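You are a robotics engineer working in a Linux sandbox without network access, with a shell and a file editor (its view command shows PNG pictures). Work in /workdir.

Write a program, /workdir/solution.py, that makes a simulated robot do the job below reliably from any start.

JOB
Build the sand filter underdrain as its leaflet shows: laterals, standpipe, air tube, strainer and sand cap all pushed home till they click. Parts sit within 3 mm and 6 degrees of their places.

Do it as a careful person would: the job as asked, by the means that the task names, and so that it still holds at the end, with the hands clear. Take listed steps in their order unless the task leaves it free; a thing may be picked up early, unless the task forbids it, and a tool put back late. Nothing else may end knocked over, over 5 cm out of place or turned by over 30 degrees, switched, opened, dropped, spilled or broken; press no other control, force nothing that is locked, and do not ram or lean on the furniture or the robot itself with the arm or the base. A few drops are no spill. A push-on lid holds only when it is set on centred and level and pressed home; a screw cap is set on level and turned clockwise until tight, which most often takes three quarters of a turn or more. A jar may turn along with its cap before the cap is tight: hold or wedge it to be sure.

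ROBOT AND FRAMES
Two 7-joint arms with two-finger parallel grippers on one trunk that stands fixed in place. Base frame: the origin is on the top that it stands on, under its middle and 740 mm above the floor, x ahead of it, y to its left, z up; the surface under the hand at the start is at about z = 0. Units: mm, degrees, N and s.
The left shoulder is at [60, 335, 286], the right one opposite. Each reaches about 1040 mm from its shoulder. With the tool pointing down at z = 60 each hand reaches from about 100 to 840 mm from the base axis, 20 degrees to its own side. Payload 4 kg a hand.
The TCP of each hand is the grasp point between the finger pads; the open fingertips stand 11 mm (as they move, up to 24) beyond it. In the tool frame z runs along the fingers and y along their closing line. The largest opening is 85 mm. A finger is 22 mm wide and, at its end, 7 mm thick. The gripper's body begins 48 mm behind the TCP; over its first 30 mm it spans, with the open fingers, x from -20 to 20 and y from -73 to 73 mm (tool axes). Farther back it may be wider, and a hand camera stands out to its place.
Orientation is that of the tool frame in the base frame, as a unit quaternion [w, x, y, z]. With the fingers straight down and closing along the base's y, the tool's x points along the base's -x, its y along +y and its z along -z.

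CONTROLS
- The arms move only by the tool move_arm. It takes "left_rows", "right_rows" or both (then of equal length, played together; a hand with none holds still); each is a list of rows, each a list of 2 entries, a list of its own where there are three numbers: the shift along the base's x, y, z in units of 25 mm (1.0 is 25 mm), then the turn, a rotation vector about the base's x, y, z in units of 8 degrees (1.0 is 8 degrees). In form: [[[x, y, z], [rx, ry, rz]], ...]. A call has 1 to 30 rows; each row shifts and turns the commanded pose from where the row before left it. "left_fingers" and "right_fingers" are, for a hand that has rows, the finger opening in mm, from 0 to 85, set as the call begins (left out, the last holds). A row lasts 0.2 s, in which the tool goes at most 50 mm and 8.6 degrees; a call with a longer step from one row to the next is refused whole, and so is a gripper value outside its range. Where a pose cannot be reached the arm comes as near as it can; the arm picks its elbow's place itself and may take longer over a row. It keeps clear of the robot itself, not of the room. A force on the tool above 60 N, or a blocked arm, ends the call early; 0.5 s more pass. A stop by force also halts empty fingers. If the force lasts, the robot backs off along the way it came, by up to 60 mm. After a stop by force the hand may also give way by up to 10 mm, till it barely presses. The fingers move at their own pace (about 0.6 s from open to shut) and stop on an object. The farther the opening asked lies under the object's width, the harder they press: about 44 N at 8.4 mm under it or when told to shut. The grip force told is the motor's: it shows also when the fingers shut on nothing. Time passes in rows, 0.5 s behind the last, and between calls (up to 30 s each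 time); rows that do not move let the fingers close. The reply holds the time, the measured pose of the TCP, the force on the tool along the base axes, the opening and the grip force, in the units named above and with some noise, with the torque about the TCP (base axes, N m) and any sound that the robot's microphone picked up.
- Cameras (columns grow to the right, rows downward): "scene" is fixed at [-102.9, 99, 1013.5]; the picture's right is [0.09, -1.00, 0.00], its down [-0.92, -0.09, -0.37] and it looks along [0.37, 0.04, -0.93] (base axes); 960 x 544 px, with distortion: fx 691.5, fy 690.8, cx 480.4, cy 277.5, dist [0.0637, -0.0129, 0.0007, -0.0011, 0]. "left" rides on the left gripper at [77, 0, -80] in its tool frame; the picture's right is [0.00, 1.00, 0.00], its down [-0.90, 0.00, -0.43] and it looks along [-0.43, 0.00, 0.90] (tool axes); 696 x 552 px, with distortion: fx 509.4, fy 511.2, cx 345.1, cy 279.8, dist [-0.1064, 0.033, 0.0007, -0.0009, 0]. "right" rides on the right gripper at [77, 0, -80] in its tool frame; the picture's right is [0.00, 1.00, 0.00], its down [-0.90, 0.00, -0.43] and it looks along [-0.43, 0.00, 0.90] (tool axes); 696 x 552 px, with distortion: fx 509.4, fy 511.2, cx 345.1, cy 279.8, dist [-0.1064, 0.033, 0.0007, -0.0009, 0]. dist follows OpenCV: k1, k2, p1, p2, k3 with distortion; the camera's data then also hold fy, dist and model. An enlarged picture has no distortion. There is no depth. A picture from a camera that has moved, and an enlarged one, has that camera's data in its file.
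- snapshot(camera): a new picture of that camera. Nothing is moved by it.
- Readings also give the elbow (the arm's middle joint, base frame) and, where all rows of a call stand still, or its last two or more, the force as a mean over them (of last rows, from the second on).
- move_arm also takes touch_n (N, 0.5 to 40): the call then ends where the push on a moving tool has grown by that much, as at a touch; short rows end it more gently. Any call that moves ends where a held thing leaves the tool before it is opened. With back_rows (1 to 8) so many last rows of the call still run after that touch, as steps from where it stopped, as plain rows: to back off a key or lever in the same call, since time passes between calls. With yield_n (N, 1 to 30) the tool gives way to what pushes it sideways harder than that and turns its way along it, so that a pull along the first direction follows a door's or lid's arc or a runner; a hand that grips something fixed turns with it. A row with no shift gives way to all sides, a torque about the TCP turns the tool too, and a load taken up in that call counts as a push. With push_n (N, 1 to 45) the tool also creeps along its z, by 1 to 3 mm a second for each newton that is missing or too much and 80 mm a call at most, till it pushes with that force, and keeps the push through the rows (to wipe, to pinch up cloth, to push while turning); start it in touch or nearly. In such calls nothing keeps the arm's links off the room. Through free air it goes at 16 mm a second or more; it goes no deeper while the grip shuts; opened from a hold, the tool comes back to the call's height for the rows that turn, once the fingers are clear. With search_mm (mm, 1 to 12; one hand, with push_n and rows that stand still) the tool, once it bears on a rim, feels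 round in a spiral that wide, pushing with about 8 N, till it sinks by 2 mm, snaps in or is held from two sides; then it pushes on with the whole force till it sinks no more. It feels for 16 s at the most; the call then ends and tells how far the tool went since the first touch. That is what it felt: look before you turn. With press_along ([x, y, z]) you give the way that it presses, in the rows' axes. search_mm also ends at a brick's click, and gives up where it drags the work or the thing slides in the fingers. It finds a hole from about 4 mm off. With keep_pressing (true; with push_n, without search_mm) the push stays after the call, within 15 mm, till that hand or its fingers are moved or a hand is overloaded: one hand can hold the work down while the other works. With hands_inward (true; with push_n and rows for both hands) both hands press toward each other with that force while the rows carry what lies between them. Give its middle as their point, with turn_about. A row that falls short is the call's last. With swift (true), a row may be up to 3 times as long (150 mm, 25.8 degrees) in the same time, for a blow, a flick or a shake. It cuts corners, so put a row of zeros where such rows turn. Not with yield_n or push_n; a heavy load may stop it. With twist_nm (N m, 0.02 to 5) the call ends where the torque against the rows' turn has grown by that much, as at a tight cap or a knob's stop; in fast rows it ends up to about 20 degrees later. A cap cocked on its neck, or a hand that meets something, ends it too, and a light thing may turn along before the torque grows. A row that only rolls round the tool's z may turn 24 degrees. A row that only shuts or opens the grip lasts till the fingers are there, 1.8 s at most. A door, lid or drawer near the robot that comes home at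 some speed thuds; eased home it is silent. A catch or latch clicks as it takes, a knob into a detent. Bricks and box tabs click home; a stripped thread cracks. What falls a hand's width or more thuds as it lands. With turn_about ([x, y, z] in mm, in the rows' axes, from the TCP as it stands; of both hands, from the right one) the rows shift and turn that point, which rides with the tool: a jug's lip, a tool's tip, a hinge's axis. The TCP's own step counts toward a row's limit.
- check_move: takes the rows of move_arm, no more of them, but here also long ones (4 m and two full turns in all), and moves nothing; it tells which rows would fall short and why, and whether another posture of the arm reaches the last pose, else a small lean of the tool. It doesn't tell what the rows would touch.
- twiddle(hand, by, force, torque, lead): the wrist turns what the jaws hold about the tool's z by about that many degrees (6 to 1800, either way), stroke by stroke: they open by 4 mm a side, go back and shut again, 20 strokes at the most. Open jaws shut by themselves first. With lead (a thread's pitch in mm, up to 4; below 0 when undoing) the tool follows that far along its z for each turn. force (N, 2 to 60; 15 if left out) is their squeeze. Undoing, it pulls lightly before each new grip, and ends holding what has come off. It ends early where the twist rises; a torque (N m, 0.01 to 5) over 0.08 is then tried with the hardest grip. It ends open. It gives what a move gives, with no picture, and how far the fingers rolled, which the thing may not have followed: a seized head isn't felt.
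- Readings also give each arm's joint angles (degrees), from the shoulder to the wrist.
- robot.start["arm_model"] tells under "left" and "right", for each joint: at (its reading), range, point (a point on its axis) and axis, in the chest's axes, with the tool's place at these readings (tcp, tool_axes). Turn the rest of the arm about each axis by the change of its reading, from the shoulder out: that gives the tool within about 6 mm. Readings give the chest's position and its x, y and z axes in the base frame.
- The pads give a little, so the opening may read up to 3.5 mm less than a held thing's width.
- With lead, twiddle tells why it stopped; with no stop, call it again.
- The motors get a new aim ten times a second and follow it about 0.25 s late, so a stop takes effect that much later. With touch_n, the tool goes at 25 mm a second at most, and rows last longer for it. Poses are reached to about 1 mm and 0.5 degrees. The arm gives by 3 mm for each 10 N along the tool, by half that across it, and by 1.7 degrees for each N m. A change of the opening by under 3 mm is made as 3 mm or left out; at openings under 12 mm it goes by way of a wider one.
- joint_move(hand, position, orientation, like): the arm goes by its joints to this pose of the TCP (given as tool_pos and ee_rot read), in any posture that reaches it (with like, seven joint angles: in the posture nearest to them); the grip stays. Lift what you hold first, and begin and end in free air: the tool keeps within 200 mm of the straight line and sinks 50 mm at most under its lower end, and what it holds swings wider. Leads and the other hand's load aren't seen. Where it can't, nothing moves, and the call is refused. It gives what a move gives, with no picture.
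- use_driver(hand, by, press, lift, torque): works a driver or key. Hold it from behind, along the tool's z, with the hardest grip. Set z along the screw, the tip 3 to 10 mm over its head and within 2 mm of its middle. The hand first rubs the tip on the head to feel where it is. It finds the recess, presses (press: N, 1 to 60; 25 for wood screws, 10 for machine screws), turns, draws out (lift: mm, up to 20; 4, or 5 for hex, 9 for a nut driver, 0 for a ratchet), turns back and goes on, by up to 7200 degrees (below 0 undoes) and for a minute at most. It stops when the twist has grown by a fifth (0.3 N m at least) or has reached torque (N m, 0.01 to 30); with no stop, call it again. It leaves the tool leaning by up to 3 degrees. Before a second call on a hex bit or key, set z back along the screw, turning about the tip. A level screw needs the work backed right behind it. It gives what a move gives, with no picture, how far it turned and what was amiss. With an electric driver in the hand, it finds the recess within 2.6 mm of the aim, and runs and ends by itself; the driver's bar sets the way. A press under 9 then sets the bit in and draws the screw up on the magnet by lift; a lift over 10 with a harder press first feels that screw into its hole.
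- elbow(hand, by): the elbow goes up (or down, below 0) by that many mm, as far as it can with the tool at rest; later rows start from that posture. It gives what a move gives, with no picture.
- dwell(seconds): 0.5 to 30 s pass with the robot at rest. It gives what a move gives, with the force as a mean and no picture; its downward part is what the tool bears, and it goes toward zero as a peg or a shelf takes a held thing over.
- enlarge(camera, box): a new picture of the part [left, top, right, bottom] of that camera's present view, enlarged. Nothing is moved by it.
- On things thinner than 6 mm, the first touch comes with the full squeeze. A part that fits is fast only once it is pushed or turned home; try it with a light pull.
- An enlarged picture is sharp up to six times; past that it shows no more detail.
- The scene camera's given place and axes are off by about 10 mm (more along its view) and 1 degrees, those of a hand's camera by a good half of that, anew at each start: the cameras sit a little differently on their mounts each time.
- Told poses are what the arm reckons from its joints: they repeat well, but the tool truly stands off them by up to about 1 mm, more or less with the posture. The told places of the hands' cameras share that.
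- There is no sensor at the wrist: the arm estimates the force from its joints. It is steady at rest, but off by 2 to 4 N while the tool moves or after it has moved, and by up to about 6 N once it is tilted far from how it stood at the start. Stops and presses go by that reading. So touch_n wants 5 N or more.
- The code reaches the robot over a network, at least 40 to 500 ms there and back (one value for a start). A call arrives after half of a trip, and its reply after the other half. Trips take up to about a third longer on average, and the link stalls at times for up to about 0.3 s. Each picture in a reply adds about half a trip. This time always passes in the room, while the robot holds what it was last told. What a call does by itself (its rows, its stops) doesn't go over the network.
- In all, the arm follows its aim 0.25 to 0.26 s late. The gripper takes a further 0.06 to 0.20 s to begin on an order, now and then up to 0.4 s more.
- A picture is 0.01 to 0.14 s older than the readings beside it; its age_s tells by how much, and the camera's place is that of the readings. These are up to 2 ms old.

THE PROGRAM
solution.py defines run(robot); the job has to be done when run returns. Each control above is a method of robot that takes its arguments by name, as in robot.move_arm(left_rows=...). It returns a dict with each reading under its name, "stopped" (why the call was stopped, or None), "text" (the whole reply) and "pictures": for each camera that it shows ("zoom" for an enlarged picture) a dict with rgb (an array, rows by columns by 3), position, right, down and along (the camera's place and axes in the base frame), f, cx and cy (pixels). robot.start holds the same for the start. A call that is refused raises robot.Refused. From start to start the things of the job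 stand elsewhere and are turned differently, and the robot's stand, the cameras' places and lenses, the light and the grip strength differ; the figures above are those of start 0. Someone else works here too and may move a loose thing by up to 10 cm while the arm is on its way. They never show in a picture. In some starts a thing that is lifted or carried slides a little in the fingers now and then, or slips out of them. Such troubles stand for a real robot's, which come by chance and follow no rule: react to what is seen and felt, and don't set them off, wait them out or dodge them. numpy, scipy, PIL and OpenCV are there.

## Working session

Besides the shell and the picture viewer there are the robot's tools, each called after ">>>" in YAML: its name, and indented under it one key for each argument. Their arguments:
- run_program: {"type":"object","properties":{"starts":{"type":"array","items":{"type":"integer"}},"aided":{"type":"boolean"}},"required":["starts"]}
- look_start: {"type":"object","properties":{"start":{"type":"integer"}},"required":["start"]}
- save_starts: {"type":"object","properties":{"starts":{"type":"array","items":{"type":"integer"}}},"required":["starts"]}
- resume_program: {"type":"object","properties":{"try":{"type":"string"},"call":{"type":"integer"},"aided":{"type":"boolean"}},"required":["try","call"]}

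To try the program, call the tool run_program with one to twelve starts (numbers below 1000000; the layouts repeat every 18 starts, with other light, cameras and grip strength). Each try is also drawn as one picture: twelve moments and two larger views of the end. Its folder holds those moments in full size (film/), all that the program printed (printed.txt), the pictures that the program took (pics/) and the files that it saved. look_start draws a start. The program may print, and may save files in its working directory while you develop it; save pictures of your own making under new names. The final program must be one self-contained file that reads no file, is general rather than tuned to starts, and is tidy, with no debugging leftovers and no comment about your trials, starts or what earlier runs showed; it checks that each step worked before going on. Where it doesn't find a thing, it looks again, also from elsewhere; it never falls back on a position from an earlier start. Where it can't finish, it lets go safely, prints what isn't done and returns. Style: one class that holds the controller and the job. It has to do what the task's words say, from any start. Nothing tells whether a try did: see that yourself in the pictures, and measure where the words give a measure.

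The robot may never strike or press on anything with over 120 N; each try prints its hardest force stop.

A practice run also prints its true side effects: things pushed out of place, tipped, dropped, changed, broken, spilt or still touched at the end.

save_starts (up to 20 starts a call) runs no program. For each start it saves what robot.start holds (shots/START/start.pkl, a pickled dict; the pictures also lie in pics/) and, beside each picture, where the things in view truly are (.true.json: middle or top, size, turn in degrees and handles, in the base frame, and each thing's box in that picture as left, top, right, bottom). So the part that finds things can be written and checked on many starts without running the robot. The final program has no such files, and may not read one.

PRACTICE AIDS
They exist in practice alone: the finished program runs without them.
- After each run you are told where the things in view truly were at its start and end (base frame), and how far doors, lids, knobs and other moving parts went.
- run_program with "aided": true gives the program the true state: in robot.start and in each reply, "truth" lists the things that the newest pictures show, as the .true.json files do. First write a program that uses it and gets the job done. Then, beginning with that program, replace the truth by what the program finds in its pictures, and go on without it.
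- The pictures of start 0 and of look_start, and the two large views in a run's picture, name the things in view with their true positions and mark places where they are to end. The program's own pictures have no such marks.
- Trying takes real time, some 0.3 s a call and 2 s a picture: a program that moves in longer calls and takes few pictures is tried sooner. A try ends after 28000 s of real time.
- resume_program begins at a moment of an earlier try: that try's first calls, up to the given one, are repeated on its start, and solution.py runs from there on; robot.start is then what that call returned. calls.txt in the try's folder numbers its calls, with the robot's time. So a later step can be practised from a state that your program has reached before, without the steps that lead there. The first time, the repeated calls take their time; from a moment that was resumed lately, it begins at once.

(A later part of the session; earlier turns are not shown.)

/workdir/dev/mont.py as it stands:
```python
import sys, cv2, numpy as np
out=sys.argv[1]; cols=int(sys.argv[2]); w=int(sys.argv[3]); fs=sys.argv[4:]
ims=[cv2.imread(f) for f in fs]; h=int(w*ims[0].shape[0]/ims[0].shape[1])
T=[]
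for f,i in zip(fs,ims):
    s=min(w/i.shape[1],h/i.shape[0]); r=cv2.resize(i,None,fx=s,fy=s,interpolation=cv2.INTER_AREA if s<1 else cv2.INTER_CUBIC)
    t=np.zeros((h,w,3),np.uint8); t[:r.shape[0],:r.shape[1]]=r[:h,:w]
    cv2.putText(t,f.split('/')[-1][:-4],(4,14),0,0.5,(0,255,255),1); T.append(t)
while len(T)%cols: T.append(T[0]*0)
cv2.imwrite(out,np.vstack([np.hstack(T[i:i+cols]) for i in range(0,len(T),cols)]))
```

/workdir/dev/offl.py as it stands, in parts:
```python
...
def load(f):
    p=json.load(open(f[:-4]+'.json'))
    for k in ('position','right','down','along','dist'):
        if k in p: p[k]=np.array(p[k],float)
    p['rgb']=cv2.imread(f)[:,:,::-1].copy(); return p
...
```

```bash
cd /workdir; cat dev/offl.py; cat solution.py; ls shots/0 shots/0/pics; cat shots/0/pics/000_scene.true.json | head -c 3000
```

```text
import json, glob, numpy as np, cv2
from scipy.spatial.transform import Rotation as Rot
from scipy.optimize import least_squares
np.set_printoptions(precision=2, suppress=True, linewidth=160)
def load(f):
    p=json.load(open(f[:-4]+'.json'))
    for k in ('position','right','down','along','dist'):
        if k in p: p[k]=np.array(p[k],float)
    p['rgb']=cv2.imread(f)[:,:,::-1].copy(); return p
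class Cam:
    def __init__(s,p,corr=np.zeros(6)):
        R=np.stack([p['right'],p['down'],p['along']],1); u,_,v=np.linalg.svd(R); R=u@v
        s.R=R@Rot.from_rotvec(corr[3:],degrees=True).as_matrix(); s.p=p['position']+R@corr[:3]
        s.K=np.array([[p['f'],0,p['cx']],[0,p.get('fy',p['f']),p['cy']],[0,0,1]]); s.d=np.array(p.get('dist',np.zeros(5)),float); s.rgb=p['rgb']
    def proj(s,P):
        q=(np.atleast_2d(P)-s.p)@s.R
        return cv2.projectPoints(q.astype(float),np.zeros(3),np.zeros(3),s.K,s.d)[0][:,0]
    def ray(s,uv):
        n=cv2.undistortPoints(np.array(uv,float).reshape(-1,1,2),s.K,s.d)[:,0]
        d=np.c_[n,np.ones(len(n))]@s.R.T; return d/np.linalg.norm(d,axis=1,keepdims=True)
    def on(s,uv,ax,val):
        d=s.ray(uv); return s.p+d*((val-s.p[ax])/d[:,ax])[:,None]
def sift_calib(files):
    ps=[load(f) for f in files]; sift=cv2.SIFT_create(3000,contrastThreshold=0.02)
    ks=[]
    for p in ps:
        m=np.full(p['rgb'].shape[:2],255,np.uint8); m[370:,:200]=0; m[370:,500:]=0
        ks.append(sift.detectAndCompute(cv2.cvtColor(p['rgb'],cv2.COLOR_RGB2GRAY),m))
    M=[]
    for i in range(len(ps)):
        for j in range(i):
            if np.linalg.norm(ps[i]['position']-ps[j]['position'])<20: continue
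            mm=[a for a,b in cv2.BFMatcher().knnMatch(ks[i][1],ks[j][1],k=2) if a.distance<0.7*b.distance]
            if len(mm)>5: M.append((i,j,np.array([ks[i][0][a.queryIdx].pt for a in mm])-0.25,np.array([ks[j][0][a.trainIdx].pt for a in mm])-0.25))
    def res(x):
        cs=[Cam(p,x) for p in ps]; o=[]
        for i,j,a,b in M:
            da,db=cs[i].ray(a),cs[j].ray(b); t=cs[j].p-cs[i].p; n=np.cross(da,db)
            o.append(n@t/np.sqrt(np.sum(np.cross(da,t)**2,1)+np.sum(np.cross(db,t)**2,1))*509)
        return np.concatenate(o)
    x=np.zeros(6)
    for sc in (8,3,1,0.5): x=least_squares(res,x,loss='cauchy',f_scale=sc).x
    r=res(x); print("corr",x,len(r),np.median(abs(r)),(abs(r)<1).sum(),(abs(r)<0.3).sum())
    return x
import sys, os, time
sys.path.insert(0,'/workdir/dev')
from base import *
from kin import *
def run(robot):
    b=B(robot); h='right'
    A={h:Arm(robot.start['arm_model'][h],np.array(robot.start['chest position'])) for h in ('left','right')}
    def j(q):
        q=np.array(q,float); T=A[h].fk(q[None])[0][0]; t=b.last['time_s']; t0=time.time()
        try:
            b.jm(h,T[:3,3],T[:3,:3],like=q.tolist())
            print('want',q.astype(int),np.round(T[:3,3]),'dev',np.round(b.last[h+'_joint angles']-q).astype(int),round(b.last['time_s']-t,1),round(time.time()-t0,1),b.last['stopped'] or '')
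            return True
        except robot.Refused as e: print('REFUSED',q.astype(int),np.round(T[:3,3]),e,round(time.time()-t0,1))
    b.show(h); b.show('left')
    q0=np.array(b.last[h+'_joint angles']); q1=np.array([-19,-21,-87,135,38,18,97.])
    Q=q0+np.linspace(0,1,9)[:,None]*(q1-q0); print(A[h].fk(Q)[0][:,:3,3])
    j(q1)
    for q in Q[1:]: j(q)
shots/0:
pics
start.pkl

shots/0/pics:
000_left.json
000_left.png
000_left.true.json
000_right.json
000_right.png
000_right.true.json
000_scene.json
000_scene.png
000_scene.true.json
{"time_s": 0.0, "things": [{"name": "tube brace", "centre": [208.0, 89.0, 15.0], "size": [41.0, 64.0, 12.0], "yaw": -62.0, "tilt": 0, "foot_top_z": [9.0, 21.0], "box": [483, 314, 511, 356]}, {"name": "diffuser basket", "centre": [434.0, -24.0, 34.0], "size": [53.0, 50.0, 50.0], "yaw": 149.0, "tilt": 0, "foot_top_z": [9.0, 59.0], "box": [565, 182, 601, 222]}, {"name": "slotted lateral", "centre": [212.0, 352.0, 27.0], "size": [28.0, 28.0, 124.0], "yaw": 0.0, "tilt": 90, "foot_top_z": [11.0, 43.0], "box": [282, 303, 368, 327]}, {"name": "slotted lateral", "centre": [264.0, 352.0, 27.0], "size": [28.0, 28.0, 124.0], "yaw": 0.0, "tilt": 90, "foot_top_z": [11.0, 43.0], "box": [290, 271, 373, 295]}, {"name": "slotted lateral", "centre": [316.0, 352.0, 27.0], "size": [28.0, 28.0, 124.0], "yaw": 0.0, "tilt": 90, "foot_top_z": [11.0, 43.0], "box": [297, 240, 378, 264]}, {"name": "slotted lateral", "centre": [368.0, 352.0, 27.0], "size": [28.0, 28.0, 124.0], "yaw": 0.0, "tilt": 90, "foot_top_z": [11.0, 43.0], "box": [303, 211, 383, 234]}, {"name": "slotted lateral", "centre": [420.0, 352.0, 27.0], "size": [28.0, 28.0, 124.0], "yaw": 0.0, "tilt": 90, "foot_top_z": [11.0, 43.0], "box": [309, 182, 388, 205]}, {"name": "slotted lateral", "centre": [472.0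, 352.0, 27.0], "size": [28.0, 28.0, 124.0], "yaw": 0.0, "tilt": 90, "foot_top_z": [11.0, 43.0], "box": [315, 155, 393, 176]}, {"name": "grey standpipe", "centre": [320.0, -172.0, 31.0], "size": [39.0, 39.0, 240.0], "yaw": -90.0, "tilt": 90, "foot_top_z": [9.0, 53.0], "box": [662, 204, 689, 357]}, {"name": "air tube", "centre": [489.0, -66.0, 27.0], "size": [8.0, 8.0, 232.0], "yaw": 180.0, "tilt": 90, "foot_top_z": [22.0, 32.0], "box": [538, 169, 681, 187]}, {"name": "air strainer", "centre": [484.0, 167.0, 17.0], "size": [16.0, 16.0, 26.0], "yaw": -103.0, "tilt": 90, "foot_top_z": [9.0, 25.0], "box": [458, 165, 476, 179]}, {"name": "sand cap", "centre": [213.0, 190.0, 18.0], "size": [40.0, 40.0, 18.0], "yaw": -81.0, "tilt": 0, "foot_top_z": [9.0, 27.0], "box": [420, 311, 447, 340]}, {"name": "underdrain hub", "centre": [320.0, 110.0, 44.0], "size": [88.0, 102.0, 70.0], "yaw": -90.0, "tilt": 0, "foot_top_z": [9.0, 79.0], "box": [463, 227, 522, 294]}, {"name": "underdrain board", "centre": [340.0, 110.0, 14.0], "size": [620.0, 330.0, 27.0], "yaw": -90.0, "tilt": 0, "foot_top_z": [0.0, 27.0], "box": [281, 150, 692, 378]}, {"name": "underdrain leaflet", "centre": [619.0, 10.0, 133.0], "size": [420.0, 193.0, 265.0], "yaw": -90.0, "tilt": 0, "foot_top_z": [0.0, 265.0], "box": [438, -2, 726, 174]}, {"name": "vacuum head leaflet", "centre": [619.0, 440.0, 133.0], "size": [420.0, 193.0, 265.0], "yaw": -90.0, "tilt": 0, "foot_top_z": [0.0, 265.0], "box": [164, -3, 440, 153]}]}
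```

View /workdir/start0/pics/000_scene.png

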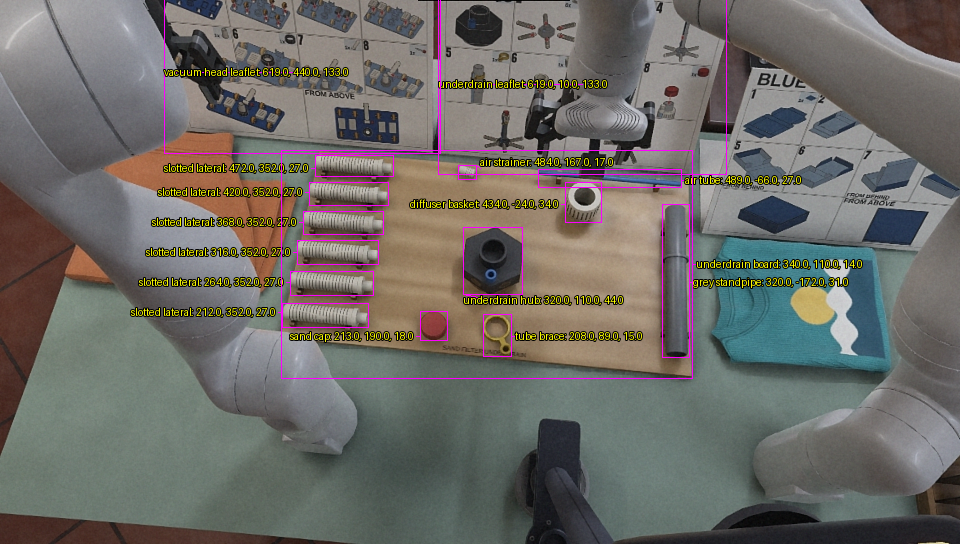

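```bash
cd /workdir; ls pics; for r in runs/*; do echo $r $(ls $r/pics | grep -c png) $(ls $r | tr '\n' ' '); done; python3 - <<'E'
import json,glob,pickle,numpy as np
for s in range(18):
    d={}
    for f in glob.glob(f'shots/{s}/pics/*.true.json'):
        for t in json.load(open(f))['things']:
            if t['name'] not in d: d[t['name']]=t
    H=d['underdrain hub']['centre'][:2] if 'underdrain hub' in d else None
    st=pickle.load(open(f'shots/{s}/start.pkl','rb'))
    o=[]
    for n in ('tube brace','diffuser basket','air strainer','sand cap'):
        t=d.get(n); o.append(f"{n.split()[1][:4]} "+(f"{[int(v) for v in t['centre']]} y{int(t.get('yaw',0))} t{t['tilt']}" if t else '?'))
    print(s,H,' | '.join(o),'L',np.round(st['left_tool_pos']).astype(int),'R',np.round(st['right_tool_pos']).astype(int))
E
```

```text
a.png
m0.png
m1.png
runs/002_start1 3 pics
runs/003_start0 6 calls.txt film film.png pics printed.txt solution.py
runs/004_start0 37 basket.png basket_side.png brace.png calls.txt cap.png cap_side.png film film.png hub_side.png hub_top.png lat.png leafA.png leafB.png partsA.png partsB.png pics pipe.png printed.txt solution.py strainer.png strainer_side.png tube.png
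runs/005_start0 10 calls.txt film film.png pics printed.txt solution.py
runs/006_start0 9 calls.txt film film.png pics printed.txt solution.py
runs/007_start0 11 calls.txt film film.png pics printed.txt solution.py
runs/008_start0 16 calls.txt film film.png pics printed.txt solution.py
runs/009_start0 9 calls.txt film film.png pics printed.txt solution.py
runs/010_start0 9 calls.txt film film.png pics printed.txt solution.py
runs/011_start0 17 calls.txt film film.png pics printed.txt solution.py
runs/012_start0 3 calls.txt film film.png pics printed.txt solution.py
runs/013_start0 0 calls.txt film film.png printed.txt solution.py
0 [320.0, 110.0] brac [208, 89, 15] y-62 t0 | bask [434, -24, 34] y149 t0 | stra [484, 167, 17] y-103 t90 | cap [213, 190, 18] y-81 t0 L [379 500 331] R [376   7 278]
1 [320.0, 60.0] brac [452, -2, 15] y3 t0 | bask [197, -20, 34] y-77 t0 | stra [318, -154, 17] y-168 t90 | cap [205, 158, 18] y143 t0 L [455 297 355] R [374 -44 293]
2 [270.0, 60.0] brac [163, -125, 15] y69 t0 | bask [144, 11, 34] y-167 t0 | stra [98, 80, 8] y135 t90 | cap [391, -145, 18] y54 t0 L [440 320 325] R [376 -14 270]
3 [320.0, 60.0] brac [414, -52, 15] y-17 t0 | bask [257, -147, 34] y69 t0 | stra [184, 95, 17] y-140 t90 | cap [232, -64, 18] y40 t0 L [432 330 322] R [374 -44 301]
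4 [270.0, 110.0] brac [153, 127, 15] y-12 t0 | bask [372, 127, 34] y-105 t0 | stra [317, 33, 17] y19 t90 | cap [118, 19, 16] y71 t22 L [418 497 310] R [373  49 337]
5 [270.0, 60.0] brac [136, 70, 15] y112 t0 | bask [136, -8, 34] y103 t0 | stra [167, 138, 17] y-153 t90 | cap [242, -129, 18] y66 t0 L [441 446 284] R [375 -25 361]
6 [320.0, 60.0] brac [215, 178, 15] y94 t0 | bask [112, -70, 25] y-103 t90 | stra [398, -79, 17] y151 t90 | cap [184, 61, 18] y114 t0 L [410 473 359] R [375 -27 316]
7 [270.0, 110.0] brac ? | bask ? | stra [356, 108, 17] y-152 t90 | cap [368, 24, 18] y-35 t0 L [392 487 319] R [373  45 274]
8 [270.0, 110.0] brac [134, 142, 15] y154 t0 | bask [204, -6, 34] y113 t0 | stra [142, 217, 17] y-77 t90 | cap [391, 56, 18] y-26 t0 L [420 465 276] R [375  30 315]
9 [270.0, 110.0] brac [391, -4, 15] y20 t0 | bask [156, 19, 34] y-25 t0 | stra [403, 214, 17] y-103 t90 | cap [259, -9, 18] y110 t0 L [441 410 310] R [376  19 306]
10 [320.0, 110.0] brac [171, 81, 14] y-154 t28 | bask [238, -4, 34] y106 t0 | stra [490, 254, 17] y91 t90 | cap [441, -32, 18] y-161 t0 L [439 612 300] R [376   1 358]
11 [320.0, 60.0] brac [233, -68, 15] y-146 t0 | bask [289, -156, 34] y10 t0 | stra [479, 209, 17] y53 t90 | cap [227, 39, 18] y-117 t0 L [452 302 277] R [456 -61 371]
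12 [270.0, 110.0] brac [405, 184, 15] y-29 t0 | bask [222, 4, 34] y171 t0 | stra [245, -69, 17] y51 t90 | cap [137, -33, 18] y-9 t0 L [410 631 290] R [373  47 303]
13 [270.0, 110.0] brac [198, -24, 15] y-115 t0 | bask [381, 38, 34] y117 t0 | stra [140, 155, 17] y150 t90 | cap [210, -111, 18] y85 t0 L [456 630 295] R [376 -13 367]
14 [270.0, 110.0] brac [399, 2, 15] y179 t0 | bask [67, 101, 25] y-81 t90 | stra [162, 183, 17] y106 t90 | cap [286, 14, 18] y8 t0 L [432 441 376] R [376  14 291]
15 [320.0, 60.0] brac [429, -20, 15] y145 t0 | bask [435, -111, 34] y79 t0 | stra [230, -50, 17] y96 t90 | cap [213, -103, 18] y-30 t0 L [454 298 312] R [452 -82 352]
16 [270.0, 110.0] brac [133, 86, 15] y106 t0 | bask [404, 219, 34] y24 t0 | stra [221, -46, 17] y164 t90 | cap [320, 20, 18] y55 t0 L [428 459 268] R [376   7 271]
17 [320.0, 60.0] brac [187, -3, 15] y109 t0 | bask [410, -121, 34] y-94 t0 | stra [255, -103, 17] y-11 t90 | cap [167, -88, 16] y-137 t21 L [445 400 335] R [375 -33 292]ls: cannot access 'runs/013_start0/pics': No such file or directory
```

View /workdir/runs/004_start0/leafA.png

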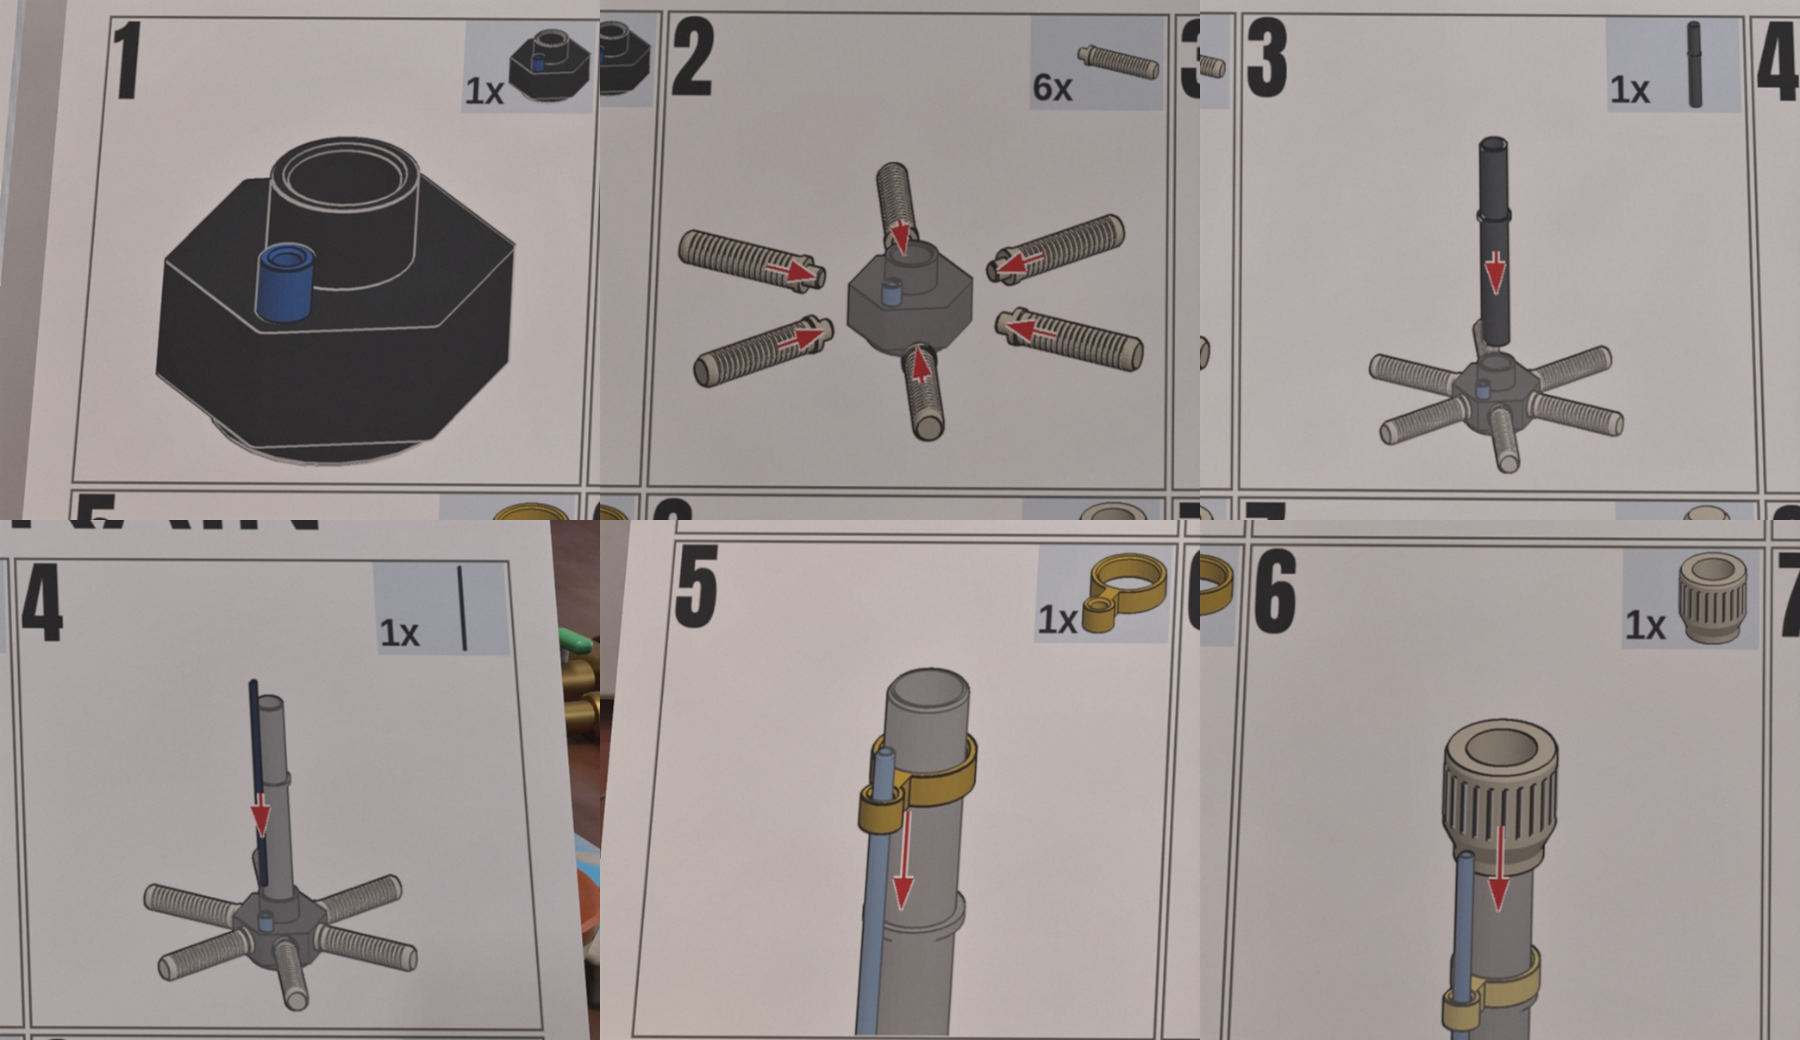

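```bash
cd /workdir; python3 dev/mont.py pics/a.png 4 400 runs/004_start0/{basket,basket_side,brace,cap,cap_side,hub_side,hub_top,lat,pipe,strainer,strainer_side,tube}.png
```

```text
(no output)
```

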